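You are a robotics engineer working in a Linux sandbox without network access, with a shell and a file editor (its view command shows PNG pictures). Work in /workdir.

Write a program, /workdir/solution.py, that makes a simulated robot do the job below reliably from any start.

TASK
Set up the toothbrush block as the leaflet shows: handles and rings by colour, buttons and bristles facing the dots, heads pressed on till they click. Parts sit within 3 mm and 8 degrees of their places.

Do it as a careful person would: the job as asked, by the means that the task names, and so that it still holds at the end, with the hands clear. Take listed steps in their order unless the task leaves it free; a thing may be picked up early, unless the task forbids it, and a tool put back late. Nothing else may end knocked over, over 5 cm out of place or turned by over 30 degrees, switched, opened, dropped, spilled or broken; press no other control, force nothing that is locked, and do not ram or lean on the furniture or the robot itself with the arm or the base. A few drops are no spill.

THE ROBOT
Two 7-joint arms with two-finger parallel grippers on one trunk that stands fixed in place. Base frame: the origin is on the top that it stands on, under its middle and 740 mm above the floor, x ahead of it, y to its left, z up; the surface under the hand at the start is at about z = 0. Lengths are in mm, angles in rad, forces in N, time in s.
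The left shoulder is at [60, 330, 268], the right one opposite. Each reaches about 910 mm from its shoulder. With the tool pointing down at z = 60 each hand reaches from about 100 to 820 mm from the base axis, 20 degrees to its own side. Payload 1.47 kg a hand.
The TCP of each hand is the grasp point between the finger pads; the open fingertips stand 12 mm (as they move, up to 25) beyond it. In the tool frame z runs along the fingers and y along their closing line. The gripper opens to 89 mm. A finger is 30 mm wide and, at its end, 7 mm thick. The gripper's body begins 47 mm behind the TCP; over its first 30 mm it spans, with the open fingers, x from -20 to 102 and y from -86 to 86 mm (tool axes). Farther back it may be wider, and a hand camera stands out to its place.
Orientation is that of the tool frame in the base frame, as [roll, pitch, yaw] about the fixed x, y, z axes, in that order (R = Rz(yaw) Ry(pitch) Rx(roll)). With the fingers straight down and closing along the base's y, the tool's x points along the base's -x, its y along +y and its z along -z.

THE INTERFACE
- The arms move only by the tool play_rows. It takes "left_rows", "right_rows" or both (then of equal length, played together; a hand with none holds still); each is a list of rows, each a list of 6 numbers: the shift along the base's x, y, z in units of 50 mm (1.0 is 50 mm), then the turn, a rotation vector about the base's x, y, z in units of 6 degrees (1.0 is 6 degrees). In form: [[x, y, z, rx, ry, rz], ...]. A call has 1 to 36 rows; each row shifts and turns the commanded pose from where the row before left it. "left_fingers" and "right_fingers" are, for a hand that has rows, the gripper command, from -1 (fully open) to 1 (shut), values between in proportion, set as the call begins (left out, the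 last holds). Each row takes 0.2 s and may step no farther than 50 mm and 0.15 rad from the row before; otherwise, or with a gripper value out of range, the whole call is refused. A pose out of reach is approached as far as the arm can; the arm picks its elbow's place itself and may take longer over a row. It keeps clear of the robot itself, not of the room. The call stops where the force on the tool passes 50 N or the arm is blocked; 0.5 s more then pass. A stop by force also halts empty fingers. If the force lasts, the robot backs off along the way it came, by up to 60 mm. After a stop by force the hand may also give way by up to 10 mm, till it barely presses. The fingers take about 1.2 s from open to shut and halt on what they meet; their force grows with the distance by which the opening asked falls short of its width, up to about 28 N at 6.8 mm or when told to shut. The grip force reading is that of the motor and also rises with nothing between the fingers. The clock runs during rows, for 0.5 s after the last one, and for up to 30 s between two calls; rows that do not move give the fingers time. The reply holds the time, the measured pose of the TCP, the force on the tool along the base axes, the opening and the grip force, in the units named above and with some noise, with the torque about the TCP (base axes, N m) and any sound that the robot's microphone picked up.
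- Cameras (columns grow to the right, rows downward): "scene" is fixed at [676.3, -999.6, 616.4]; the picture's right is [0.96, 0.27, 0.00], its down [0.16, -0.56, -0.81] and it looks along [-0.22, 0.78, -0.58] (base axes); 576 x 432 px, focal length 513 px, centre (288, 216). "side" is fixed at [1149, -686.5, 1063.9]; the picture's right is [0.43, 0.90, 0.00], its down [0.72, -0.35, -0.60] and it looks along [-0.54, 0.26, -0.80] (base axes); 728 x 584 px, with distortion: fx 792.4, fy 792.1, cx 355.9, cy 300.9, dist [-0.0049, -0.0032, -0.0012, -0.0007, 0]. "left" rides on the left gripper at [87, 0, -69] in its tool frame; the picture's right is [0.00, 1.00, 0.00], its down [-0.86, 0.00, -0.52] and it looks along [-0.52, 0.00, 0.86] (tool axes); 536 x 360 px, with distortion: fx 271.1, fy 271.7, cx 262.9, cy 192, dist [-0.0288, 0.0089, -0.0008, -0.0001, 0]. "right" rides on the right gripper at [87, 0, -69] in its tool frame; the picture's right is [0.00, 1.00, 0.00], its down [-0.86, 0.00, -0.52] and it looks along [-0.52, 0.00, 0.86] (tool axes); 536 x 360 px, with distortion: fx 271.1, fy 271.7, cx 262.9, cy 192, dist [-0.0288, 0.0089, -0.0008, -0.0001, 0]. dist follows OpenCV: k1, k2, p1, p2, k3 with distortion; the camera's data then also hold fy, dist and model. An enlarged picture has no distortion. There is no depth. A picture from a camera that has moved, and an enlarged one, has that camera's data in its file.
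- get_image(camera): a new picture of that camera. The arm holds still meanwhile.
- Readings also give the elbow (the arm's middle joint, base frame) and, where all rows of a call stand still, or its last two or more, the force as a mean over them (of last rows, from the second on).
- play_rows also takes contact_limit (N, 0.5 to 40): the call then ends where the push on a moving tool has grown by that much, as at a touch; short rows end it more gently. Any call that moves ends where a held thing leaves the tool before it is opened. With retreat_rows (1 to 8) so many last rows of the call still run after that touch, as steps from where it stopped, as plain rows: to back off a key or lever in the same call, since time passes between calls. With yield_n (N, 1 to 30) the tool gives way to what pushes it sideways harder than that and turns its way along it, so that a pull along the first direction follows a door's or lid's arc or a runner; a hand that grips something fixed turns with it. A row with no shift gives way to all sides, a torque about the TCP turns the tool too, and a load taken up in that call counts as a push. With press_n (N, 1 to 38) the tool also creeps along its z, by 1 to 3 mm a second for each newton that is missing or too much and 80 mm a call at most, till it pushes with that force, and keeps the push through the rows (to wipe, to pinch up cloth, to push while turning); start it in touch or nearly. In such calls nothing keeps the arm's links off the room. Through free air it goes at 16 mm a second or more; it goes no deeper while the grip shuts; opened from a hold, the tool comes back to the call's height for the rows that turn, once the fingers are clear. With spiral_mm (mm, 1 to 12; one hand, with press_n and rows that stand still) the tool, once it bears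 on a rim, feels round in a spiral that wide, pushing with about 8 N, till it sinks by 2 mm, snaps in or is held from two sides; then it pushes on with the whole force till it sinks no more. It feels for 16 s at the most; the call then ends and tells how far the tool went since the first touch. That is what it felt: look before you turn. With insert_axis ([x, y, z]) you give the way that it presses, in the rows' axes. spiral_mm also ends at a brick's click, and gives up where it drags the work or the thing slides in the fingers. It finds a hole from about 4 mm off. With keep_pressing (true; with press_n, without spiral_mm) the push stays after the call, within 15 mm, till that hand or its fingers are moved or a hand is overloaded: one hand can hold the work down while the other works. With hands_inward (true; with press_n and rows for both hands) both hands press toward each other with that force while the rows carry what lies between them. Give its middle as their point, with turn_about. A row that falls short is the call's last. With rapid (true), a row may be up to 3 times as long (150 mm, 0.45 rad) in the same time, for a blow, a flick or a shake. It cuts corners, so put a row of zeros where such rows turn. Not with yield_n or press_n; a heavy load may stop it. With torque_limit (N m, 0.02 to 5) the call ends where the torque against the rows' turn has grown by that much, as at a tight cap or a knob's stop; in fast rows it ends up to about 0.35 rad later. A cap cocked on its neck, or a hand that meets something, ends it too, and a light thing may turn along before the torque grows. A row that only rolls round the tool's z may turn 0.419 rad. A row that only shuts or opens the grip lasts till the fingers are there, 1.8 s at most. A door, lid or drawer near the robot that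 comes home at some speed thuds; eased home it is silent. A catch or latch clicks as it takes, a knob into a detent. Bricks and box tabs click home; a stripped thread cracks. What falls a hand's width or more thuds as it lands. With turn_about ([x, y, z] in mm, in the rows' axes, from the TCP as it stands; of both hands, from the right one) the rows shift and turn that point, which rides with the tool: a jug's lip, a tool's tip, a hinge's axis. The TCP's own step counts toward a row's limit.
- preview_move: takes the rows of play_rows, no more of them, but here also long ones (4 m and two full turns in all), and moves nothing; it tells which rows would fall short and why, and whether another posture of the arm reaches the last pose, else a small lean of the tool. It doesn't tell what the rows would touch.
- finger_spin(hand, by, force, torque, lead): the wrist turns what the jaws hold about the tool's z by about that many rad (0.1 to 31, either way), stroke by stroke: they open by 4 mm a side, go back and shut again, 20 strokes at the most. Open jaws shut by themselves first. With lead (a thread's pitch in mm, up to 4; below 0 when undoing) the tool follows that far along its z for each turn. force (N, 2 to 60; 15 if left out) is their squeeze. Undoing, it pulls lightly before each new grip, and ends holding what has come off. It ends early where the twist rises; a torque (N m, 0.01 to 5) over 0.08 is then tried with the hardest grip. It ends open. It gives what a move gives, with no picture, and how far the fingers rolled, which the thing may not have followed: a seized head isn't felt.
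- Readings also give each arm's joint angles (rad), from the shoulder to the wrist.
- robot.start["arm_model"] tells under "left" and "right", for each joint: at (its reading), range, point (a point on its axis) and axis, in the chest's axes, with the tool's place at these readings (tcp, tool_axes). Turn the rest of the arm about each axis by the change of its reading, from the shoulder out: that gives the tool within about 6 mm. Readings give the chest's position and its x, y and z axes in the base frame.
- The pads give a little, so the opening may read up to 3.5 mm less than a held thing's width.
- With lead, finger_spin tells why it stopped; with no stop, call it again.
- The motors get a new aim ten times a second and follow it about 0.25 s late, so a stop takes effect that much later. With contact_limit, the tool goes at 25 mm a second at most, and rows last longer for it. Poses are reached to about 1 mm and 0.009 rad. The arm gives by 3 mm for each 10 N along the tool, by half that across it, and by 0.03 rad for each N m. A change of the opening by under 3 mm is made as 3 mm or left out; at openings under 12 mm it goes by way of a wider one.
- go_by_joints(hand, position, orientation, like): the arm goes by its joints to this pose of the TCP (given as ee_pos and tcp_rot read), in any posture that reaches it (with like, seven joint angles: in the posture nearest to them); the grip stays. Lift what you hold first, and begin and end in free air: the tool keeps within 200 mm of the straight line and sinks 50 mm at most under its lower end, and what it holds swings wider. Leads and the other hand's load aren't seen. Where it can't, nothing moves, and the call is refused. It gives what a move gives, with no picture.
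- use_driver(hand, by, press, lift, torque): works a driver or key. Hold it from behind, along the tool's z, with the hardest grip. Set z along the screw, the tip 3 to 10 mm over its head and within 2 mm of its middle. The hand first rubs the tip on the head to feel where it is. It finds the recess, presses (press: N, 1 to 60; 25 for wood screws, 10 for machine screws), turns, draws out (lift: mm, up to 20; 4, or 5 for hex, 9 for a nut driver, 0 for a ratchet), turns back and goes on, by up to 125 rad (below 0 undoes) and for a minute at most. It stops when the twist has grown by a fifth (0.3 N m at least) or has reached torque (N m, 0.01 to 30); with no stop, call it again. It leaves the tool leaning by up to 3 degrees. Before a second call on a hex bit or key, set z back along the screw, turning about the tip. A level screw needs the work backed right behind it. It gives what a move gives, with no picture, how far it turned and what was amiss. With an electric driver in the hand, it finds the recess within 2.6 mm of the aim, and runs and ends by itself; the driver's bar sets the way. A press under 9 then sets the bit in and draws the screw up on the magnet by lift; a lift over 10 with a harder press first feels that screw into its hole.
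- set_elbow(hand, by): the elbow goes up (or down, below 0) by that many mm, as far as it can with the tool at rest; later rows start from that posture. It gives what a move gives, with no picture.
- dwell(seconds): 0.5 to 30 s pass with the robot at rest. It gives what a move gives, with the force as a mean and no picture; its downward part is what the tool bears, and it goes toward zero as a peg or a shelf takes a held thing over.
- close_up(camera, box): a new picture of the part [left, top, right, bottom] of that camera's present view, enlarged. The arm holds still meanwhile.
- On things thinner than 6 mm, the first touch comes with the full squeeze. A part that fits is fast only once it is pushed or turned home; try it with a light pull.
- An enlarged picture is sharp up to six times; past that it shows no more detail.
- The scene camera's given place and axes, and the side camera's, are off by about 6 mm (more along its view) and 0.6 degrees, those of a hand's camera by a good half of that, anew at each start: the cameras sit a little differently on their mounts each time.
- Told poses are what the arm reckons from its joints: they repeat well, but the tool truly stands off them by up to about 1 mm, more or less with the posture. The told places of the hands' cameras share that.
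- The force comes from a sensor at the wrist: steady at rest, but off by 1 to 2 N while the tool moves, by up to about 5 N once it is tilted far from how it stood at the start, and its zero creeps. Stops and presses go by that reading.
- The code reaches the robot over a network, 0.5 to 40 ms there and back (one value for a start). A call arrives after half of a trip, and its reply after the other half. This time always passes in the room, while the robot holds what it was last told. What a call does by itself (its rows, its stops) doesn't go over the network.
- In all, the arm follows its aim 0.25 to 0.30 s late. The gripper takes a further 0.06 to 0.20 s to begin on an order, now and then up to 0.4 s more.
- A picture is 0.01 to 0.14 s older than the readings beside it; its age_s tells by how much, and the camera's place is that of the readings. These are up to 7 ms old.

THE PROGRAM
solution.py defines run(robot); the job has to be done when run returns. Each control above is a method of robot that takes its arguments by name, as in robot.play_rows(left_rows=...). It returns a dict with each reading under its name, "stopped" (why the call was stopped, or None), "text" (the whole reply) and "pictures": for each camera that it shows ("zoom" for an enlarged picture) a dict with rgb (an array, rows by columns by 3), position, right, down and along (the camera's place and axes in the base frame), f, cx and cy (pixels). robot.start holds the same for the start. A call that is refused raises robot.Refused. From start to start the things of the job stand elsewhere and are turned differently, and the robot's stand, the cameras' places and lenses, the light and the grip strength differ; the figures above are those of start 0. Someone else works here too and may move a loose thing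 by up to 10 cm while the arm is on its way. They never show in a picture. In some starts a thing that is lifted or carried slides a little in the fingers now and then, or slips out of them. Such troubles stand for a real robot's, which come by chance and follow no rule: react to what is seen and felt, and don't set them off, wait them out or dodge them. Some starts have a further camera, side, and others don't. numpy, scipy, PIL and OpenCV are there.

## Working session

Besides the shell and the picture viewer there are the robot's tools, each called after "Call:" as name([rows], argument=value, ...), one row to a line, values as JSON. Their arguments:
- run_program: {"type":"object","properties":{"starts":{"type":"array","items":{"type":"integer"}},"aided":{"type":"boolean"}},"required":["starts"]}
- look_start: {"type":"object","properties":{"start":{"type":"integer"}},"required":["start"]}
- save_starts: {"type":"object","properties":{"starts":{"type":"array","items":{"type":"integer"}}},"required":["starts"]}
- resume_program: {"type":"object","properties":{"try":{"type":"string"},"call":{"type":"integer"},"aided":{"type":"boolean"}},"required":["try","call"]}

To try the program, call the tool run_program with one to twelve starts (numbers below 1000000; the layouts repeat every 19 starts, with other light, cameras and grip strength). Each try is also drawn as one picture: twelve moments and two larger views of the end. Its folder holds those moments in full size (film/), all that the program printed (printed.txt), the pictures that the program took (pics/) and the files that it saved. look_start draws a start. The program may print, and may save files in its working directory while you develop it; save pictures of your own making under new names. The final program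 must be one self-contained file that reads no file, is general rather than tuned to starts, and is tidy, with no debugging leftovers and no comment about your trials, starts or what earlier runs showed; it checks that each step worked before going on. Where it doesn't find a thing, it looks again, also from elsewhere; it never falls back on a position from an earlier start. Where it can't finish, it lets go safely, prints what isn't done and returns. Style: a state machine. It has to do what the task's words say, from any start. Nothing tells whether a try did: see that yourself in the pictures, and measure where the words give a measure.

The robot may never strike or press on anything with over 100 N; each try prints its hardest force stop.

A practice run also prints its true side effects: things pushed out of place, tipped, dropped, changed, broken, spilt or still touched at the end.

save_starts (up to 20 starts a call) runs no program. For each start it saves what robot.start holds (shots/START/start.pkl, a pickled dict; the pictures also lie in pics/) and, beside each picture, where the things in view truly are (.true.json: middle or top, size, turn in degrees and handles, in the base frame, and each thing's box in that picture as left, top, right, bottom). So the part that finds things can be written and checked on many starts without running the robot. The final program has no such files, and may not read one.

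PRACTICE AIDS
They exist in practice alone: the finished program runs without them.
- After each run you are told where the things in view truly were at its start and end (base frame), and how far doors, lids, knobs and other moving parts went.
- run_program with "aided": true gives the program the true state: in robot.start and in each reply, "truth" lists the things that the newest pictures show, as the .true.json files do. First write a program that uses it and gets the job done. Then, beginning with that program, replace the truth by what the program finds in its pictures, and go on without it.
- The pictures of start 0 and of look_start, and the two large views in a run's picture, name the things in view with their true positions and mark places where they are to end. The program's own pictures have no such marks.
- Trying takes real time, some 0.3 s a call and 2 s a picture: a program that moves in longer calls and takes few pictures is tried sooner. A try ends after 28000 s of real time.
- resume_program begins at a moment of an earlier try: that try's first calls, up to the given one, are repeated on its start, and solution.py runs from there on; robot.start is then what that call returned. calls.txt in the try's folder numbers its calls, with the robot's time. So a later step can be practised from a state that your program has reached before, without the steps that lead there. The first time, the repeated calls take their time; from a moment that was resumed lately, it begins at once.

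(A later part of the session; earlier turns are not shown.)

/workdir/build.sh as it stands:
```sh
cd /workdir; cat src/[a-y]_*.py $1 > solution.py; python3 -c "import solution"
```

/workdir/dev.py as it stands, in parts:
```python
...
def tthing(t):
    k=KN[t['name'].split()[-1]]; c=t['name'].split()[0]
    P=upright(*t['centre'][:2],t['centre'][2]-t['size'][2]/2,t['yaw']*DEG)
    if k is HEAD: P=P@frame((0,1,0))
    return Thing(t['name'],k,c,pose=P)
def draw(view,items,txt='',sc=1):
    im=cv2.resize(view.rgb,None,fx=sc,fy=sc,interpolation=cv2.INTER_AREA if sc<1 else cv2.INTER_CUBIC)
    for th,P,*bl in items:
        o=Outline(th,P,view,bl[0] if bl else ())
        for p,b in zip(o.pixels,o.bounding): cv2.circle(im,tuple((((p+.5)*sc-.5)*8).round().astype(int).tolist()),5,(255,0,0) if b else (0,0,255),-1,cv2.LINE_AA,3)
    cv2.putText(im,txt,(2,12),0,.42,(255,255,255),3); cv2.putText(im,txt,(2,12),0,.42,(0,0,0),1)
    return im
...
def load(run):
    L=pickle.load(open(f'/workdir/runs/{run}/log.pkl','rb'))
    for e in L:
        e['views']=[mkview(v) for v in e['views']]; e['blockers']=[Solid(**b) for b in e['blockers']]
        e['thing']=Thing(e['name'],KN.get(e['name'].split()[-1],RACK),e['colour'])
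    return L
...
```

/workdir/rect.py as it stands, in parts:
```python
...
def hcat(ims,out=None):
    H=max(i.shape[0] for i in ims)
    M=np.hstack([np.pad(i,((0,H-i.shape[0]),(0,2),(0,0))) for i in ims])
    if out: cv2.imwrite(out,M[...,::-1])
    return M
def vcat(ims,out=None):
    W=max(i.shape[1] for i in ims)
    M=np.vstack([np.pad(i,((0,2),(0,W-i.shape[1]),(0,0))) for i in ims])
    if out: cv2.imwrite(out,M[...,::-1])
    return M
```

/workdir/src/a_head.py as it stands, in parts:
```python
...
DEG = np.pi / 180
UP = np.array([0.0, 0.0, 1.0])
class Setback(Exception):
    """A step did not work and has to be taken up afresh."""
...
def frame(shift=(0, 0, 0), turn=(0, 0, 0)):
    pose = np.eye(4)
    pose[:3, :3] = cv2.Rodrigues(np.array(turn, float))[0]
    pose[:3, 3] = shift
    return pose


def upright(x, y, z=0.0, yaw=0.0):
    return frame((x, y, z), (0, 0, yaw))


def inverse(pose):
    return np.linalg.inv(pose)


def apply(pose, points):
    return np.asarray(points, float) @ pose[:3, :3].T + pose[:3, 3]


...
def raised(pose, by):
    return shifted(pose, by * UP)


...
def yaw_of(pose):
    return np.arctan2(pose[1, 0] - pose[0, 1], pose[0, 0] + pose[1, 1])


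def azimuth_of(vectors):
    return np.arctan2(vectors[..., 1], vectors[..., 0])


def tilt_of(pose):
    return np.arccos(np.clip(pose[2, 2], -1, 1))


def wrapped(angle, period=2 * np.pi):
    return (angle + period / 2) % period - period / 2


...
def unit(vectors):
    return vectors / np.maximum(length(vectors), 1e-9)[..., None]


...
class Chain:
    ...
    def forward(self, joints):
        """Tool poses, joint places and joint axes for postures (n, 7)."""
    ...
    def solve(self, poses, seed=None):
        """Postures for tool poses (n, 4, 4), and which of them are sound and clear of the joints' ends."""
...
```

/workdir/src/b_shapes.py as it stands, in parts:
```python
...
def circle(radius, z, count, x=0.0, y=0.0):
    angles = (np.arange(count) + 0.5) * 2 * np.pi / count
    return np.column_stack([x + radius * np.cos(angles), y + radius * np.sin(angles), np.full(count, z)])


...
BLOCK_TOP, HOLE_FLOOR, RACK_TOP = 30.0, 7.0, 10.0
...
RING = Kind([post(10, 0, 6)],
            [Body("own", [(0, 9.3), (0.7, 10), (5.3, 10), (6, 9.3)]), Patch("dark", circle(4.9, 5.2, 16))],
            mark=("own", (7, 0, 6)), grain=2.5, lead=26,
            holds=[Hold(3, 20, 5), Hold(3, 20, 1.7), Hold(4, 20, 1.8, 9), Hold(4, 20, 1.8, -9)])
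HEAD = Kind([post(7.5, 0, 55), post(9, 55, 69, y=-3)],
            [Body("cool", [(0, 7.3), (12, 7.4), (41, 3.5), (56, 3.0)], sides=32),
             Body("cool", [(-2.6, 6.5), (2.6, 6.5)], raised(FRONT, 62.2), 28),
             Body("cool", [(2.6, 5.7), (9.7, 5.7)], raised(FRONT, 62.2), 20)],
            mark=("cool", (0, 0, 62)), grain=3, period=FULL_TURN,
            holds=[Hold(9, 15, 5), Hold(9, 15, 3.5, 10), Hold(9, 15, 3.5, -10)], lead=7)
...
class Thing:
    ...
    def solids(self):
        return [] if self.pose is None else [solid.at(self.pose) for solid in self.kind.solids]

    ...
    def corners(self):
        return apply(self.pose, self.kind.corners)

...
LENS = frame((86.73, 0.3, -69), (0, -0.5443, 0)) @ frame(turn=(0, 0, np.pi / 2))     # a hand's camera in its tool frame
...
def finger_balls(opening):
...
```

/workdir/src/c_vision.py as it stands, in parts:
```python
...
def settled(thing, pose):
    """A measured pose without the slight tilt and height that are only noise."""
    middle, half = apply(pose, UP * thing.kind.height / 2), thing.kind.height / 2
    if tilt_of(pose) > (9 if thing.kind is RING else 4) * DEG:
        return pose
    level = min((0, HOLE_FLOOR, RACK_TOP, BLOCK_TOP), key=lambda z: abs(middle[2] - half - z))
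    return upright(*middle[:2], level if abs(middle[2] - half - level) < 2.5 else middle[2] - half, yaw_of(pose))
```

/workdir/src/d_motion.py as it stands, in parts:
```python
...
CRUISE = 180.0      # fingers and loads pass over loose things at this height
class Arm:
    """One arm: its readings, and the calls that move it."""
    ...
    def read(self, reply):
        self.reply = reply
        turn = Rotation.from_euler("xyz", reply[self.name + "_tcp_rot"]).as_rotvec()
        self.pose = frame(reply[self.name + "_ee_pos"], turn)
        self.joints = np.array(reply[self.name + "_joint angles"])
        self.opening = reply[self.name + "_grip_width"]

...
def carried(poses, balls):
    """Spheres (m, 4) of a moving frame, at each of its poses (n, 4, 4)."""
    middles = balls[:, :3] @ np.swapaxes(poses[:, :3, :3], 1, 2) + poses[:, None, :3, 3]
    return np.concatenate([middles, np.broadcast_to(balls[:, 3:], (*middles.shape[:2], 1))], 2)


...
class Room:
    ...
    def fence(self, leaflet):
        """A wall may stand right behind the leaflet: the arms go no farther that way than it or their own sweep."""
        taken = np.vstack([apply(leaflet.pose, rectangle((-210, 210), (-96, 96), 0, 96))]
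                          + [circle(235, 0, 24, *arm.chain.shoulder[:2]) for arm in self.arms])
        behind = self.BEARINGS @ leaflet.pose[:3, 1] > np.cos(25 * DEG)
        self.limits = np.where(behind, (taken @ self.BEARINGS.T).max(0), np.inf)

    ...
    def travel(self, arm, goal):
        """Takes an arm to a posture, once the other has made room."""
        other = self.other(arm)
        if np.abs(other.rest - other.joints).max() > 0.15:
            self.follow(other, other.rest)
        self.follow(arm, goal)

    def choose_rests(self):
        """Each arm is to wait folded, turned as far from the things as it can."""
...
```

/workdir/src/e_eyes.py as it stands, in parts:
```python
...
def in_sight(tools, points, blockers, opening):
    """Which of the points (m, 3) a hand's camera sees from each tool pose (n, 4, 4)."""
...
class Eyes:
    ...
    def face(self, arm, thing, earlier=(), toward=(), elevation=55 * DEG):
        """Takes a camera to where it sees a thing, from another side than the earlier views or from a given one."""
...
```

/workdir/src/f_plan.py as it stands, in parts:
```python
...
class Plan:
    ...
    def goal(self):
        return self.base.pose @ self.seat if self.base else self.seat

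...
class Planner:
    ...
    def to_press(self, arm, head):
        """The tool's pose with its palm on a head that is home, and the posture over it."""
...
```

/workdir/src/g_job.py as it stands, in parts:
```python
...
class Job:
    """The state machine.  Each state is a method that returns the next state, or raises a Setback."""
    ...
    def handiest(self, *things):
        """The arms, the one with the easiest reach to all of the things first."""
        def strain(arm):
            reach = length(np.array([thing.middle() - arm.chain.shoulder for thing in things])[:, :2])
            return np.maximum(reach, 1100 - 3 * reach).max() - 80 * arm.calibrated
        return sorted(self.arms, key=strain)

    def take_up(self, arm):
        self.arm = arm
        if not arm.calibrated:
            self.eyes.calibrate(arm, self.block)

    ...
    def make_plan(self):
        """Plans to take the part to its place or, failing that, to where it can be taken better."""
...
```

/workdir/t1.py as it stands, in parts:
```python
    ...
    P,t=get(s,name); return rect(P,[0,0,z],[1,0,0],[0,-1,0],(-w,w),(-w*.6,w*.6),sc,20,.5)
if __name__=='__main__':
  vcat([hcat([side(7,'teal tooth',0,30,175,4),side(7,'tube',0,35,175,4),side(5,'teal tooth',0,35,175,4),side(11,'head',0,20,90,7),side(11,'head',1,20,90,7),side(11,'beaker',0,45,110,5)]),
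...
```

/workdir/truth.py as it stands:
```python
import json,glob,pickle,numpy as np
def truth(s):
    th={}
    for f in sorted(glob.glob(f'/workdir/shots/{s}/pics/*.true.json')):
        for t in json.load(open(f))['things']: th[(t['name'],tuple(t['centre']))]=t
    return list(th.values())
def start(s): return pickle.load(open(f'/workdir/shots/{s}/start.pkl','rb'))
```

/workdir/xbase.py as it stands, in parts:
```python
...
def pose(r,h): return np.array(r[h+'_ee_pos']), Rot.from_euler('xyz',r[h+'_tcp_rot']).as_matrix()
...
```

```bash
cd /workdir && cat > ed.py <<'E'
def sub(f,a,b,n=1):
    import glob
    f=glob.glob('/workdir/src/%s*'%f)[0] if len(f)==1 else f
    s=open(f).read(); assert s.count(a)>=1,(f,a); assert n==0 or s.count(a)==1,('many',f,a); open(f,'w').write(s.replace(a,b))
E
python3 - <<'E'
from ed import sub
sub('c','''    if kind is RING and pose[2, 3] < 2 * BLOCK_TOP:
        middle = frame(apply(pose, UP * kind.height / 2))
        tips = [np.zeros(3)] + [tip for tilt in range(18, 91, 18) for tip in circle(tilt * DEG, 0, 6 + tilt // 6)]
''','''    if kind is RING:
        middle = frame(apply(pose, UP * kind.height / 2))
        tilts = range(18, 91, 18) if pose[2, 3] < 2 * BLOCK_TOP else ()
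        tips = [np.zeros(3)] + [tip for tilt in tilts for tip in circle(tilt * DEG, 0, 6 + tilt // 6)]
''')
E
sh build.sh x_dev.py
```

```text
(no output)
```

Call:
run_program(starts=[0,3,4], aided=true)

```text
start 0: the program ran to its end; ended at 528 s after 292 calls; force stops 0; side effects: none; picture: runs/013_start0/film.png
truly, at the start (base frame, mm): toothbrush block middle [425.0, -259.0, 15.0], turned -46.0 degrees; teal toothbrush handle middle [275.0, -232.0, 79.0], turned -19.0 degrees; teal marker ring middle [673.0, -488.0, 3.0], turned -168.0 degrees; brush cover middle [617.0, -299.0, 18.0], turned -72.0 degrees; pink toothbrush handle middle [178.0, -194.0, 79.0], turned -92.0 degrees; pink marker ring middle [703.0, -529.0, 3.0], turned 134.0 degrees; brush cover middle [749.0, -458.0, 18.0], turned 25.0 degrees; rinsing beaker middle [318.0, -379.0, 43.0], turned -4.0 degrees; mint toothpaste tube middle [442.0, -113.0, 65.0], turned -166.0 degrees; brush head middle [505.0, -421.0, 44.0], turned -75.0 degrees; brush head middle [541.0, -457.0, 44.0], turned -10.0 degrees; leaflet middle [599.0, -25.0, 133.0], turned -46.0 degrees
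truly, at the end (base frame, mm): toothbrush block middle [425.0, -259.0, 15.0], turned -46.0 degrees; teal toothbrush handle middle [357.0, -189.0, 86.0], turned -45.0 degrees; teal marker ring middle [357.0, -189.0, 142.0], turned -84.0 degrees; brush cover middle [617.0, -299.0, 18.0], turned -72.0 degrees; pink toothbrush handle middle [401.0, -233.0, 86.0], turned -46.0 degrees; pink marker ring middle [401.0, -233.0, 142.0], turned 159.0 degrees; brush cover middle [749.0, -458.0, 18.0], turned 25.0 degrees; rinsing beaker middle [318.0, -379.0, 43.0], turned -4.0 degrees; mint toothpaste tube middle [442.0, -113.0, 65.0], turned -166.0 degrees; brush head middle [294.0, -230.0, 7.0], turned -149.0 degrees; brush head middle [541.0, -457.0, 44.0], turned -10.0 degrees; leaflet middle [599.0, -25.0, 133.0], turned -46.0 degrees

start 3: the program ran to its end; ended at 925 s after 506 calls; force stops 0; side effects: none; picture: runs/013_start3/film.png
truly, at the start (base frame, mm): toothbrush block middle [319.0, 182.0, 15.0], turned -112.0 degrees; teal toothbrush handle middle [193.0, 241.0, 79.0], turned -64.0 degrees; teal marker ring middle [90.0, -165.0, 3.0], turned -118.0 degrees; brush cover middle [435.0, -113.0, 18.0], turned -118.0 degrees; pink toothbrush handle middle [227.0, 396.0, 79.0], turned -112.0 degrees; pink marker ring middle [100.0, -214.0, 3.0], turned 7.0 degrees; brush cover middle [321.0, -311.0, 18.0], turned 176.0 degrees; rinsing beaker middle [157.0, 43.0, 43.0], turned 35.0 degrees; mint toothpaste tube middle [241.0, 455.0, 65.0], turned -104.0 degrees; brush head middle [209.0, -55.0, 44.0], turned -120.0 degrees; brush head middle [209.0, -106.0, 44.0], turned -55.0 degrees; leaflet middle [554.0, 268.0, 133.0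], turned -88.0 degrees
truly, at the end (base frame, mm): toothbrush block middle [319.0, 182.0, 15.0], turned -112.0 degrees; teal toothbrush handle middle [357.0, 272.0, 86.0], turned -112.0 degrees; teal marker ring middle [91.0, -164.0, 3.0], turned -122.0 degrees; brush cover middle [435.0, -113.0, 18.0], turned -118.0 degrees; pink toothbrush handle middle [332.0, 215.0, 86.0], turned -112.0 degrees; pink marker ring middle [100.0, -214.0, 3.0], turned 7.0 degrees; brush cover middle [321.0, -311.0, 18.0], turned 176.0 degrees; rinsing beaker middle [157.0, 43.0, 43.0], turned 35.0 degrees; mint toothpaste tube middle [241.0, 455.0, 65.0], turned -104.0 degrees; brush head middle [209.0, -55.0, 44.0], turned -120.0 degrees; brush head middle [209.0, -106.0, 44.0], turned -55.0 degrees

start 4: the program ran to its end; ended at 1411 s after 945 calls; force stops 0; side effects: none; picture: runs/013_start4/film.png
truly, at the start (base frame, mm): toothbrush block middle [348.0, 162.0, 15.0], turned 167.0 degrees; teal toothbrush handle middle [421.0, 325.0, 79.0], turned -98.0 degrees; teal marker ring middle [70.0, 189.0, 3.0], turned 128.0 degrees; brush cover middle [184.0, -7.0, 18.0], turned -149.0 degrees; pink toothbrush handle middle [526.0, 268.0, 79.0], turned -159.0 degrees; pink marker ring middle [121.0, -45.0, 3.0], turned -65.0 degrees; brush cover middle [281.0, -11.0, 18.0], turned 94.0 degrees; rinsing beaker middle [108.0, -129.0, 43.0], turned 15.0 degrees; mint toothpaste tube middle [300.0, 428.0, 65.0], turned 30.0 degrees; brush head middle [180.0, 96.0, 44.0], turned -165.0 degrees; brush head middle [144.0, 60.0, 44.0], turned -100.0 degrees; leaflet middle [555.0, -2.0, 133.0], turned -137.0 degrees
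truly, at the end (base frame, mm): toothbrush block middle [348.0, 162.0, 15.0], turned 167.0 degrees; teal toothbrush handle middle [443.0, 141.0, 86.0], turned 168.0 degrees; teal marker ring middle [443.0, 142.0, 142.0], turned -164.0 degrees; brush cover middle [184.0, -7.0, 18.0], turned -149.0 degrees; pink toothbrush handle middle [383.0, 154.0, 86.0], turned 169.0 degrees; pink marker ring middle [384.0, 154.0, 142.0], turned -106.0 degrees; brush cover middle [281.0, -11.0, 18.0], turned 94.0 degrees; rinsing beaker middle [108.0, -129.0, 43.0], turned 15.0 degrees; mint toothpaste tube middle [300.0, 428.0, 65.0], turned 30.0 degrees; brush head middle [180.0, 96.0, 44.0], turned -165.0 degrees; brush head middle [443.0, 142.0, 179.0], turned 169.0 degrees
```

```bash
cd /workdir && cat > pr.sh <<'E'
# pr.sh run pattern-start nlines
awk -v p="$2" 'f||$0~p{f=1;print}' runs/$1/printed.txt | grep -v '^ *$' | grep -v spot_part | cut -c1-${4:-190} | head -${3:-40}
E
sh pr.sh 013_start0 "MAKE_PLAN teal brush" 40; echo; sh pr.sh 013_start3 "MAKE_PLAN teal ring" 30
```

```text
MAKE_PLAN teal brush's head #222 359s
  plan right 1.8 (9, 15, 5, 0, None) lean 0 [-0.2 -0.   0.   2.1 -0.   1.   0. ] [ 0.4 -0.5  0.   2.5 -0.   1.1  0.2] 
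PICK teal brush's head #222 359s
  [82] #225 touch_up teal head 1 p0.83 s0.88 sh1.00 d 0.5 -0.0 0.0 err 0.4 0.3 0.3 y1.2 t0.0/0
  [83] #227 touch_up teal head 1 p0.77 s0.86 sh1.00 d -0.7 -0.2 0.0 err -0.3 0.1 0.3 y1.2 t0.0/0
    #231 pick  [505.7, -420.1, 38.5] F [0.2, 0.2, 0.1] w 13.9  
PLACE teal brush's head #233 374s
  [84] #236 see_load teal head 1 p0.58 s0.90 sh0.36 d 0.0 -0.2 0.4 err 0.2 -0.4 0.3 y1.7 t0.2/0
  [85] #236 see_load teal handle 1 p0.67 s0.84 sh0.17 d -0.4 0.0 0.0 err -0.6 -0.5 0.0 y-0.1 t0.0/0
  [86] #238 see_load teal head 1 p0.48 s0.49 sh0.86 d -0.3 1.1 -17.9 err -0.3 0.4 -17.2 y1.7 t0.2/0
  [87] #238 see_load teal handle 1 p0.67 s0.50 sh0.05 d -4.0 -0.9 0.0 err -4.7 -1.4 0.0 y-0.1 t0.0/0
    #245 let_go  [352.0, -191.9, 199.6] F [0.5, -0.1, 0.0] w 27.9  {'heard': 'thud'}
CHECK teal brush's head #248 392s
  [88] #250 measure teal head 1 p0.48 s0.30 sh0.91 d 15.5 10.3 0.0 err 73.7 49.9 181.1 y-76.5 t1.4/91
CHECK: the teal brush's head is not where it was expected
RECOVER teal brush's head #250 394s
SURVEY teal brush's head #252 395s
LOCATE teal brush's head #255 418s
  [90] #257 measure teal head 1 p0.83 s0.66 sh0.85 d 0.7 0.3 0.5 err 0.5 0.0 0.4 y-91.9 t90.9/91
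  [91] #259 measure teal head 2 p0.86 s0.78 sh1.00 d -0.6 -0.1 -0.9 err -0.2 -0.2 -0.5 y-88.6 t90.9/91
MAKE_PLAN teal brush's head #259 423s
PLAN: there is no way to take the teal brush's head
RECOVER teal brush's head #259 429s
SURVEY teal brush's head #261 433s
LOCATE teal brush's head #261 433s
  [92] #262 measure teal head 1 p0.87 s0.85 sh1.00 d 0.1 -0.1 -0.1 err -0.1 -0.3 -0.5 y-88.7 t90.8/91
  [93] #264 measure teal head 2 p0.85 s0.78 sh1.00 d -0.0 0.1 0.1 err -0.1 -0.1 -0.4 y-88.5 t90.7/91
MAKE_PLAN teal brush's head #264 437s
PLAN: there is no way to take the teal brush's head
RECOVER teal brush's head #264 443s
SURVEY teal brush's head #266 447s
LOCATE teal brush's head #266 447s
  [94] #267 measure teal head 1 p0.84 s0.73 sh0.86 d 0.0 0.0 0.1 err -0.1 -0.1 -0.3 y-89.3 t90.9/91
  [95] #269 measure teal head 2 p0.85 s0.78 sh1.00 d 0.2 -0.1 0.4 err 0.1 -0.2 0.1 y-89.2 t90.8/91
MAKE_PLAN teal brush's head #269 452s
PLAN: there is no way to take the teal brush's head
RECOVER teal brush's head #269 457s
SURVEY teal brush's head #271 461s
LOCATE teal brush's head #271 461s
  [96] #272 measure teal head 1 p0.87 s0.86 sh1.00 d -0.0 -0.3 -0.2 err 0.1 -0.4 0.1 y-88.6 t90.5/91

MAKE_PLAN teal ring #151 248s
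  plan right 3.6 (4, 20, 1.8, 9, None) lean 24 [ 1.3 -0.7  0.   2.7  0.   1.6  0.1] [1.  0.8 0.  1.  0.4 1.4 1.5] 
PICK teal ring #170 273s
  [58] #175 touch_up teal ring 1 p1.00 s0.82 sh1.00 d 0.5 1.1 0.0 err 0.3 1.0 0.0 y-0.0 t0.0/0
  [59] #177 touch_up teal ring 1 p0.97 s1.00 sh1.00 d -0.5 -0.5 0.0 err -0.2 0.5 0.0 y-0.0 t0.0/0
    #183 move {'contact_limit': 4} [90.2, -162.7, 29.1] F [0.3, -0.2, -0.2] w 33.2 stopped in row 6 (right hand): TOUCH 
    #184 pick  [90.4, -162.6, 29.5] F [1.1, -0.1, 1.2] w 20.0  
PLACE teal ring #186 289s
PLACE: the right arm finds no clear way
RECOVER teal ring #186 289s
    #187 recover  [90.3, -163.8, 209.3] F [0.7, 0.1, -0.7] w 20.0  
  [60] #191 see_load teal ring 1 p0.92 s1.00 sh0.95 d -0.2 0.1 -0.1 err 0.2 0.8 0.4 y0.0 t0.2/0
    #193 set_down {'contact_limit': 3} [90.4, -162.3, 29.3] F [0.5, 0.4, -0.2] w 20.0 stopped in row 12 (right hand): TOUCH 
SURVEY teal ring #197 307s
LOCATE teal ring #197 307s
  [61] #206 measure teal ring 1 p1.00 s0.98 sh1.00 d -0.0 -0.6 0.0 err 0.9 0.4 0.1 y-0.0 t1.9/0
  [62] #209 measure teal ring 2 p1.00 s0.94 sh1.00 d -0.1 -0.1 -0.3 err 0.7 0.4 -0.2 y0.0 t1.4/0
MAKE_PLAN teal ring #209 322s
  plan right 3.6 (4, 20, 1.8, 9, None) lean 24 [ 1.3 -0.7  0.   2.7  0.   1.6  0.1] [1.  0.8 0.  1.  0.4 1.4 1.5] 
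PICK teal ring #209 324s
  [63] #220 touch_up teal ring 1 p1.00 s0.93 sh1.00 d 0.1 1.4 0.0 err 0.8 1.7 0.0 y0.0 t0.0/0
  [64] #222 touch_up teal ring 1 p0.97 s1.00 sh1.00 d -0.2 -0.3 0.0 err 0.7 1.4 0.0 y0.0 t0.0/0
    #228 pick  [89.3, -162.5, 29.5] F [0.6, 0.2, 0.8] w 20.0  
PLACE teal ring #230 347s
PLACE: the right arm finds no clear way
RECOVER teal ring #230 347s
    #231 recover  [89.1, -162.8, 209.4] F [0.3, 0.3, -1.1] w 20.0  
  [65] #235 see_load teal ring 1 p0.93 s1.00 sh0.95 d -0.8 0.3 0.2 err 0.3 1.5 0.2 y0.0 t0.1/0
    #237 set_down {'contact_limit': 3} [89.9, -162.5, 29.3] F [0.4, 0.1, -0.2] w 20.0 stopped in row 12 (right hand): TOUCH 
SURVEY teal ring #241 363s
```

```bash
cd /workdir && sh pr.sh 013_start4 "MAKE_PLAN teal brush" 70
```

```text
MAKE_PLAN teal brush's head #235 348s
  plan left 1.9 (9, 15, 5, 0, None) lean 0 [ 1.3 -0.6  0.   2.7 -0.   1.1  1.8] [ 0.5 -0.1  0.   2.2 -0.   1.1 -0.7] 
PICK teal brush's head #235 349s
  [78] #238 touch_up teal head 1 p0.87 s0.72 sh1.00 d 0.6 0.6 0.0 err 1.3 1.0 0.3 y-0.4 t0.0/0
  [79] #240 touch_up teal head 1 p0.89 s0.84 sh1.00 d -0.0 -0.2 0.0 err 1.2 0.8 0.3 y-0.4 t0.0/0
    #247 pick  [146.4, 60.5, 39.5] F [-0.2, -0.1, -0.5] w 14.8  
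PLACE teal brush's head #249 365s
  [80] #252 see_load teal head 1 p0.81 s0.88 sh0.37 d -0.8 -0.4 0.0 err 0.5 -0.4 0.2 y-0.7 t0.4/0
  [81] #252 see_load teal handle 1 p0.62 s0.65 sh0.14 d -0.4 -0.3 0.0 err -0.2 -0.2 0.0 y-0.0 t0.0/0
  [82] #254 see_load teal head 1 p0.78 s0.86 sh0.37 d 0.1 0.1 0.0 err 0.1 -0.4 -0.3 y-0.7 t0.4/0
  [83] #254 see_load teal handle 1 p0.72 s0.85 sh0.14 d -0.2 0.6 0.0 err -0.4 0.3 0.0 y-0.0 t0.0/0
CHECK teal brush's head #264 387s
  [84] #266 measure teal head 1 p0.74 s0.82 sh1.00 d -0.9 0.2 -0.0 err -0.3 -0.1 0.1 y1.8 t0.3/0
  [85] #268 measure teal head 2 p0.61 s0.72 sh1.00 d 0.0 0.6 -1.0 err -0.0 0.4 -0.9 y-0.4 t0.3/0
  seat [-0.  -0.2 10.3] y0.7 State.PRESS
PRESS teal brush's head #268 393s
  [86] #271 touch_up teal head 1 p0.80 s0.85 sh1.00 d 0.8 0.2 0.0 err 0.8 0.6 -0.9 y-0.4 t0.0/0
    #277 press {'contact_limit': 3} [443.8, 141.2, 177.4] F [-0.7, 0.3, 0.3] w 32.0 stopped in row 13 (left hand): TOUCH 
    #278 g {'press_n': 12} [446.4, 140.3, 172.2] F [-0.9, 0.2, 11.7] w 32.0  
    #281 press {'contact_limit': 3} [443.8, 141.5, 172.4] F [-0.2, 0.1, 0.6] w 32.0 stopped in row 4 (left hand): TOUCH 
    #282 g {'press_n': 20} [446.7, 140.0, 170.3] F [-0.8, 0.2, 19.8] w 32.0  
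    #289 press {'contact_limit': 3} [444.2, 141.6, 169.8] F [-0.7, -0.1, 1.1] w 32.0 stopped in row 4 (left hand): TOUCH 
    #290 g {'press_n': 27} [450.8, 138.4, 166.0] F [-1.3, 0.8, 28.3] w 32.0  {'heard': 'snap'}
CHECK teal brush's head #295 429s
  [87] #297 measure teal head 1 p0.67 s0.89 sh1.00 d 0.3 0.8 0.0 err 0.5 0.9 -0.2 y0.4 t1.1/1
  [88] #299 measure teal head 2 p0.74 s0.57 sh0.89 d -0.3 0.2 -2.7 err 0.2 -0.4 -2.9 y-0.7 t3.3/1
  seat [-1.5  0.3 -2.7] y0.3 State.LOCATE
LOCATE teal brush's head #299 434s
  [89] #301 measure teal head 1 p0.78 s0.74 sh0.87 d -0.3 1.3 0.0 err -0.9 0.9 -2.9 y-0.0 t1.4/1
  [90] #303 measure teal head 2 p0.63 s0.85 sh1.00 d 0.1 -0.0 2.3 err 0.3 0.2 -0.6 y-0.5 t1.1/1
MAKE_PLAN teal brush's head #303 439s
  plan left 0.8 (9, 15, 5, 0, None) lean 0 [ 0.5 -0.1  0.   2.2 -0.   1.1  0. ] [ 0.5 -0.1  0.   2.2 -0.   1.1  0. ] 
PICK teal brush's head #303 439s
  [91] #306 touch_up teal head 1 p0.54 s0.58 sh1.00 d -0.1 -0.8 0.0 err 0.2 -0.6 -0.6 y-0.5 t0.0/1
  [92] #308 touch_up teal head 1 p0.46 s0.61 sh1.00 d 0.7 -0.1 0.0 err 0.9 -0.7 -0.6 y-0.5 t0.0/1
    #314 pick  [444.7, 140.3, 173.1] F [-0.1, 0.1, -0.2] w 14.4  
PLACE teal brush's head #316 456s
  [93] #319 see_load teal head 1 p0.58 s0.57 sh0.41 d -0.3 -0.6 -6.2 err 1.7 -0.4 -7.3 y-0.0 t0.1/1
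  [94] #319 see_load teal handle 1 p0.18 s0.01 sh0.16 d -1.1 -1.1 0.0 err 0.5 -1.8 -46.0 y1.0 t0.0/0
PLACE: the teal handle is not where it was expected
RECOVER teal brush's head #319 460s
    #320 recover  [442.6, 141.3, 220.0] F [-0.9, 0.4, -1.4] w 14.4  
  [95] #324 see_load teal head 1 p0.59 s0.63 sh0.58 d -0.0 0.0 -1.5 err 1.3 -0.2 -8.2 y-0.4 t0.1/1
SURVEY teal brush's head #330 482s
SURVEY: not found: teal handle, teal ring
RECOVER teal brush's head #416 601s
SURVEY teal brush's head #418 602s
SURVEY: not found: teal handle, teal ring
RECOVER teal brush's head #503 714s
SURVEY teal brush's head #505 715s
SURVEY: not found: teal handle, teal ring
RECOVER teal brush's head #590 831s
SURVEY teal brush's head #592 832s
SURVEY: not found: teal handle, teal ring
RECOVER teal brush's head #677 945s
SURVEY teal brush's head #679 947s
SURVEY: not found: teal handle, teal ring
RECOVER teal brush's head #767 1062s
SURVEY teal brush's head #769 1063s
SURVEY: not found: teal handle, teal ring
RECOVER teal brush's head #854 1175s
SURVEY teal brush's head #856 1176s
SURVEY: not found: teal handle, teal ring
FINISH teal brush's head #942 1299s
RECOVER teal brush's head #942 1299s
Not done: teal handle, teal ring, teal brush's head, pink brush's head, teal brush's cover, pink brush's cover, tube, beaker
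```

```bash
cd /workdir && cat > t12.py <<'E'
from dev import *
L=load('013_start0'); M=load('013_start4')
ims=[draw(L[i]['views'][0],[(L[j]['thing'],L[j]['out'],L[j]['blockers']) for j in (i,i+1)],str(i)) for i in (84,86)]+[L[86]['views'][0].rgb]
ims+=[draw(M[i]['views'][0],[(M[j]['thing'],M[j]['out'],M[j]['blockers']) for j in (i,i+1)],str(i)) for i in (82,)]
ims+=[draw(v,[(M[88]['thing'],M[88]['out'],M[88]['blockers'])]) for v in M[88]['views']]
vcat([hcat(ims[:3]),hcat(ims[3:])],'pics/m.png')
E
python3 t12.py
```

```text
(no output)
```

View /workdir/pics/m.png

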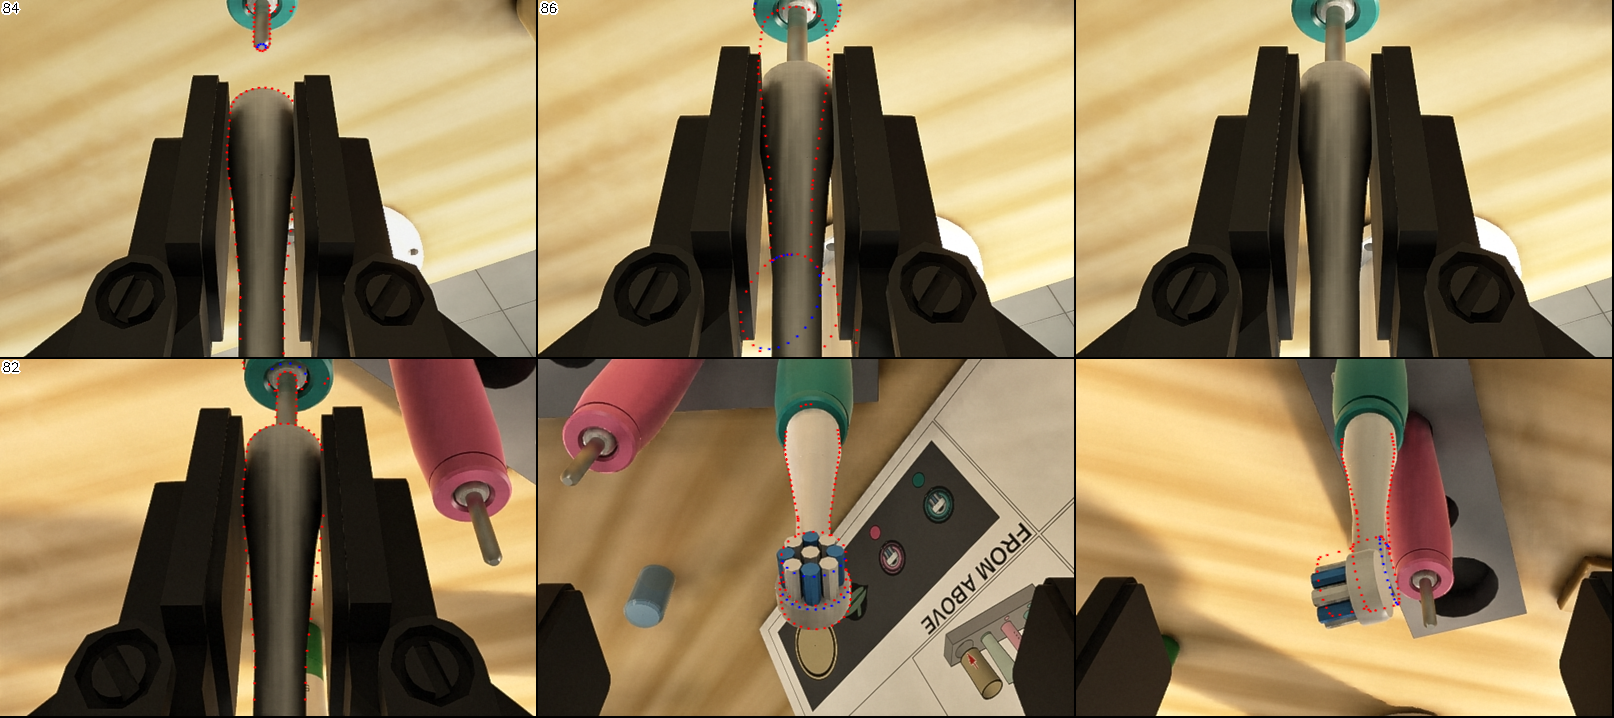

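```bash
cd /workdir && cat t11.py truth.py
```

```text
from dev import *
E=[]
for r in sorted(glob.glob('runs/011_*')):
    L=load(r[5:]); E+=[L[i] for i in finals(L)[:2]]
from scipy.optimize import minimize
def mk(x): return Kind(HANDLE.solids,HANDLE.pieces[:3]+[Body('plain',[(x[0],x[1]),(x[0]+abs(x[2])+.05,x[3])],raised(FRONT,x[4]),24)],period=FULL_TURN)
for e in E: e['P']=spun(e['out'],wrapped(yaw_of(e['true'])-yaw_of(e['out']))); e['v']=[v for v in e['views'] if unit(v.eye-e['P'][:3,3])@-e['P'][:3,1]>0.1]
def cost(x):
    K=mk(x); r=[]
    for e in E:
        for l in outlines(Thing('h',K,e['colour']),e['P'],e['v'],[]):
            o,c=l.offsets(1.5); r+=list(np.minimum(np.abs(o/l.scale),1)[(l.owners==3)&l.bounding])
    return np.mean(r)
x0=np.array([13.5,4.9,.7,4.5,90]); print(cost(x0))
b=minimize(cost,x0,method='Nelder-Mead',options=dict(maxfev=200,initial_simplex=np.vstack([x0,x0-np.eye(5)*.6]))); print(b.x,b.fun)
K=mk(b.x); o=[]; ims=[]
for e in E:
    th=Thing('h',K,e['colour']); f=fit(th,e['out'],e['views'],e['blockers'],ANY_WAY,0)
    a=min((wrapped(azimuth_of(v.eye-f.pose[:3,3])-azimuth_of(-f.pose[:3,1]))/DEG for v in e['views']),key=abs)
    o.append((round(a),perr(f.pose,e['true'])[1])); e['thing']=th; ims.append(crop(e,e['v'][-1],e['P'],(0,-14,86),14,300))
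print(sorted(o)); 
for r,k in(('011_start2',2),('011_start23',2),('011_start12',8)):
    L=load(r); e=L[finals(L)[k]]; ims+=[crop(e,v,e['out'],(0,0,3 if k==2 else 35),18 if k==2 else 32,300) for v in e['views']]
vcat([hcat(ims[i:i+6]) for i in(0,6,12)],'pics/m.png')
import json,glob,pickle,numpy as np
def truth(s):
    th={}
    for f in sorted(glob.glob(f'/workdir/shots/{s}/pics/*.true.json')):
        for t in json.load(open(f))['things']: th[(t['name'],tuple(t['centre']))]=t
    return list(th.values())
def start(s): return pickle.load(open(f'/workdir/shots/{s}/start.pkl','rb'))
```

View /workdir/runs/013_start3/film.png

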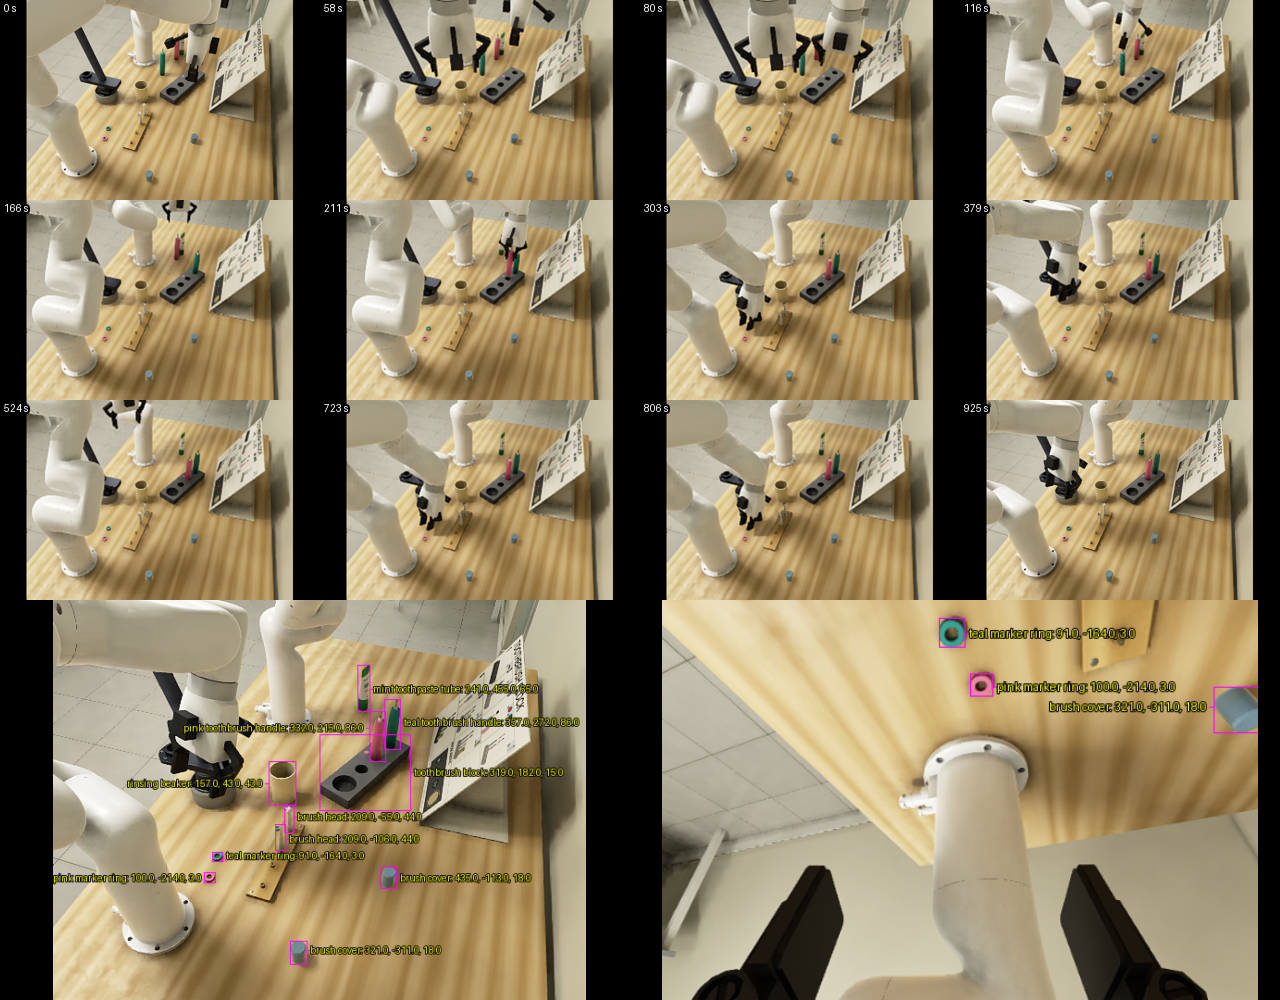

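```bash
cd /workdir && cat > sim.py <<'E'
from dev import *
import types,traceback
class Fake:
    class Refused(Exception): pass
    def __init__(s,n): s.start=start(n)
def setj(arm,j): arm.joints=np.array(j); arm.pose=arm.chain.forward(j)[0][0]
def swing(self,j): setj(self,j); LEGS[0]+=1
LEGS=[0]; Arm.swing=swing
def setup(n):
    job=Job(Fake(n)); T=max((truth(n),truth((n+19)%38)),key=len); used=[]
    for th in [job.block,job.leaflet,*job.parts]:
        key=th.name.split()[-1]
        c=[t for t in T if t['name'].endswith(key) and t not in used and (key not in('handle','ring') or t['name'].startswith(th.colour))]
        if not c: print(n,'missing',th.name); continue
        t=c[0]; used.append(t); th.pose=tthing(t).pose
        if key=='leaflet': th.pose[2,3]=0
        elif key!='block': th.pose=settled(th,th.pose)
    a,b=[h.pose[:3,3] for h in job.heads]
    G=[upright(*p[:2],0,azimuth_of(q-p)) for p,q in((a,b),(b,a))]
    job.rack.pose=min(G,key=lambda P:abs(wrapped(yaw_of(P)-yaw_of(job.leaflet.pose))))
    for arm in job.arms:
        setj(arm,arm.chain.solve(raised(arm.pose,350-arm.pose[2,3])[None])[0][0])
    job.room.fence(job.leaflet); job.room.choose_rests()
    def cal(arm,block):
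        vs=[]
        for _ in range(4): job.eyes.face(arm,block,vs,elevation=68*DEG); vs.append(eye(arm))
        arm.calibrated=True
    job.eyes.calibrate=cal
    job.take_up(job.handiest(job.block)[0])
    return job
def eye(arm): return types.SimpleNamespace(eye=(arm.pose@LENS)[:3,3])
def look(job,part):
    job.eyes.face(job.arm,part); v=eye(job.arm); s=[]
    s.append(in_sight(job.arm.pose[None],part.corners(),job.room.solids(job.arm,[part]),89).mean())
    job.eyes.face(job.arm,part,[v]); w=eye(job.arm)
    s.append(in_sight(job.arm.pose[None],part.corners(),job.room.solids(job.arm,[part]),89).mean())
    ang=np.arccos(unit(v.eye-part.middle())@unit(w.eye-part.middle()))/DEG
    return '' if min(s)>.6 and ang>30 else '(look %.1f %.0f)'%(min(s),ang)
def lift(job,arm):
    tops=[CRUISE]+[p.corners()[:,2].max()+25 for p in job.parts if p.pose is not None]
    rise=max(tops)+6-carried(arm.pose[None],finger_balls(arm.opening))[0][:,2].min()
    setj(arm,arm.chain.solve(raised(arm.pose,max(rise,0))[None],arm.joints)[0][0]); arm.opening=89
def do(job,part):
    out=''
    for k in range(5):
        job.part=part; job.take_up(job.looker(part) if hasattr(job,'looker') else job.handiest(part,part.base)[0]); out+=look(job,part)
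        job.make_plan(); p=job.plan; arm=p.arm
        out+='%s%d/%.0f/%.1f'%(arm.name[0].upper(),[h is p.hold for h in part.kind.holds].index(True),180-tilt_of(p.grip)/DEG,p.cost)
        job.room.travel(arm,p.over_part); arm.opening=p.hold.width; arm.load,arm.load_pose=part,inverse(p.grip)
        job.room.travel(arm,p.over_goal); arm.load=None; part.pose=p.goal
        setj(arm,arm.chain.solve((p.goal@p.grip)[None],arm.joints)[0][0]); arm.opening=p.opening; lift(job,arm)
        if p.base: break
        out+='>'
    else: raise Setback('endless '+out)
    out+=look(job,part)
    if part.kind is HEAD:
        home,over=job.planner.to_press(arm,part); job.room.travel(arm,over); part.pose=part.base.pose@part.seat
    part.done=True
    return out
if __name__=='__main__':
    for n in map(int,sys.argv[1:]):
        t=time.time(); job=setup(n); o=[]
        for part in job.parts:
            if part.pose is None: part.pose=part.base.pose@part.seat; continue
            try: o.append(do(job,part))
            except Setback as e:
                o.append('FAIL[%s: %s @%s]'%(part.name,e,'/'.join(f.name for f in traceback.extract_tb(e.__traceback__)[2:-1])))
                part.pose=part.base.pose@part.seat; part.done=True
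                for a in job.arms: a.load=None; a.opening=89; setj(a,a.rest)
        print(n,' '.join(o),'%ds'%(time.time()-t),flush=True)
E
export OMP_NUM_THREADS=1 OPENBLAS_NUM_THREADS=1; (python3 sim.py 0 1 2 3 4 5 6 7 8 9 > /tmp/a.txt 2>&1 & python3 sim.py 10 11 12 13 14 15 16 17 18 > /tmp/b.txt 2>&1; wait); cat /tmp/a.txt /tmp/b.txt
```

```text
0 R0/0/0.8(look 0.5 58) R0/12/2.3(look 0.5 58) R1/0/1.4 R1/0/1.2 R0/0/1.8 R0/0/1.8 R0/0/0.8 R0/12/1.6 R1/12/2.2(look 0.5 47) R0/0/0.9(look 0.5 58) 13s
1 FAIL[teal handle: the right arm finds no clear way @travel] L0/0/0.9(look 0.5 58) R2/24/3.2 R2/24/6.6 L1/24/3.8 R0/12/2.6 R0/0/0.8 R0/12/1.5 L1/12/2.3(look 0.5 47) R0/0/1.4(look 0.5 67) 19s
2 R1/0/1.3(look 0.5 58) R0/12/2.6(look 0.5 58) R1/0/1.8 R1/0/1.2 R0/0/1.9 R0/0/1.9 R0/0/0.9 R0/0/0.8 R1/12/2.8(look 0.5 47) R0/0/1.1(look 0.5 53) 13s
3 L0/12/1.6(look 0.5 58) L0/12/2.2(look 0.5 58) FAIL[teal ring: the right arm finds no clear way @travel] FAIL[pink ring: there is no way to take the pink ring @] L0/0/1.8 L0/0/1.9 L0/0/0.8 R0/12/1.9 L1/12/2.2(look 0.5 47) L0/0/0.9(look 0.5 58) 19s
4 L0/0/0.9(look 0.5 58) L0/0/0.8(look 0.5 58) L2/24/3.4 L1/0/2.8 L0/0/1.8 L0/0/1.9 L0/0/0.8 L0/0/0.8 L1/12/3.3(look 0.5 47) L0/0/1.3(look 0.5 53) 13s
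5 R0/12/1.6(look 0.5 58) R1/12/2.9(look 0.5 58) R2/0/2.4 R1/0/1.2 R0/0/1.9 R0/0/1.8 R0/0/0.8 R0/12/1.6 R1/12/2.2(look 0.5 47) R0/0/0.9(look 0.5 58) 14s
6 R0/0/0.8(look 0.5 58) R1/12/2.5(look 0.5 58) R1/0/1.3 R1/0/1.3 R0/0/1.8 R0/0/1.9 R0/0/0.8 R0/0/0.9 R1/12/2.2(look 0.5 47) R0/0/0.9(look 0.5 58) 14s
7 L0/0/0.9(look 0.5 58) L0/0/0.8(look 0.5 58) L1/0/3.6 FAIL[pink ring: there is no way to take the pink ring @] L0/12/2.5 L0/12/2.7 L0/24/2.4 L0/0/0.8 L3/24/5.8(look 0.5 68) L0/45/6.2(look 0.5 53) 22s
8 R0/12/2.0(look 0.5 58) R0/0/0.9(look 0.5 58) R2/0/2.0 R1/0/1.2 R0/0/1.9 R0/0/1.9 R0/0/0.9 R0/0/0.8 R1/12/2.3(look 0.5 52) R0/0/1.0(look 0.5 58) 12s
9 L0/0/0.9(look 0.5 58) L0/0/0.9(look 0.5 58) L2/24/3.4 L1/0/1.4 L0/0/1.9 L0/0/1.9 L0/0/0.8 L0/24/2.5 L1/12/2.3(look 0.5 47) L0/0/0.9(look 0.5 58) 13s
10 R0/0/0.9(look 0.5 58) R0/0/1.1(look 0.5 58) R2/0/3.5 R1/0/1.2 R0/0/1.8 R0/0/1.8 R0/0/0.8 R1/12/2.7 R1/12/2.2(look 0.5 47) R0/0/0.9(look 0.5 53) 13s
11 R0/0/0.9(look 0.5 58) R0/12/5.4(look 0.5 58) R2/0/2.2 R1/0/1.2 R0/0/1.9 R0/0/1.9 R0/0/0.8 R1/0/1.7 R0/24/2.7(look 0.5 52) R0/0/0.9(look 0.5 58) 15s
12 R0/0/0.9(look 0.5 58) R0/0/1.2(look 0.5 58) R1/0/1.3 R1/0/1.6 R0/0/1.8 R0/0/1.9 R0/0/0.8 R0/12/1.5 R1/12/2.4(look 0.5 53) R0/12/1.8(look 0.5 58) 12s
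13 R0/12/1.5(look 0.5 58) R0/0/0.9(look 0.5 58) R2/0/2.1 R1/0/1.3 R0/0/1.8 R0/0/1.8 R0/0/0.8 R0/0/0.9 R1/12/2.2(look 0.5 47) R0/0/0.9(look 0.5 58) 12s
14 R0/0/0.9(look 0.5 58) R0/0/0.9(look 0.5 58) R1/0/1.2 R1/0/1.6 R0/0/1.9 R0/0/1.9 R0/0/0.8 R0/0/0.9 R3/35/9.0(look 0.5 68) R0/0/1.2(look 0.5 53) 15s
15 L0/0/0.9(look 0.5 58) L0/0/0.8(look 0.5 58) FAIL[teal ring: there is no way to take the teal ring @] L3/12/4.0 L0/0/1.9 L0/0/1.9 L0/24/2.4 L1/0/1.5 L1/12/2.3(look 0.5 53) L0/0/1.0(look 0.5 58) 17s
16 R0/12/1.5(look 0.5 58) R0/12/1.7(look 0.5 58) R1/0/1.2 R2/12/2.4 R0/0/1.8 R0/0/1.8 R0/12/1.6 R0/0/0.9 R1/12/2.2(look 0.5 47) R0/0/0.9(look 0.5 58) 13s
17 (look 0.5 67)R0/24/2.5(look 0.5 58) R0/0/0.9(look 0.5 58) R1/0/1.3 R1/0/1.2 R0/0/1.8 R0/0/1.8 R0/0/0.8 R0/0/1.5 R1/12/2.2(look 0.5 47) R0/12/1.6(look 0.5 53) 15s
18 R0/12/1.5(look 0.5 53) R0/12/1.7(look 0.5 58) R1/0/1.2 R1/0/1.2 R0/0/1.8 R0/0/1.8 R0/0/0.8 R0/12/1.8 R1/12/2.2(look 0.5 47) R0/0/0.9(look 0.5 58) 13s
```

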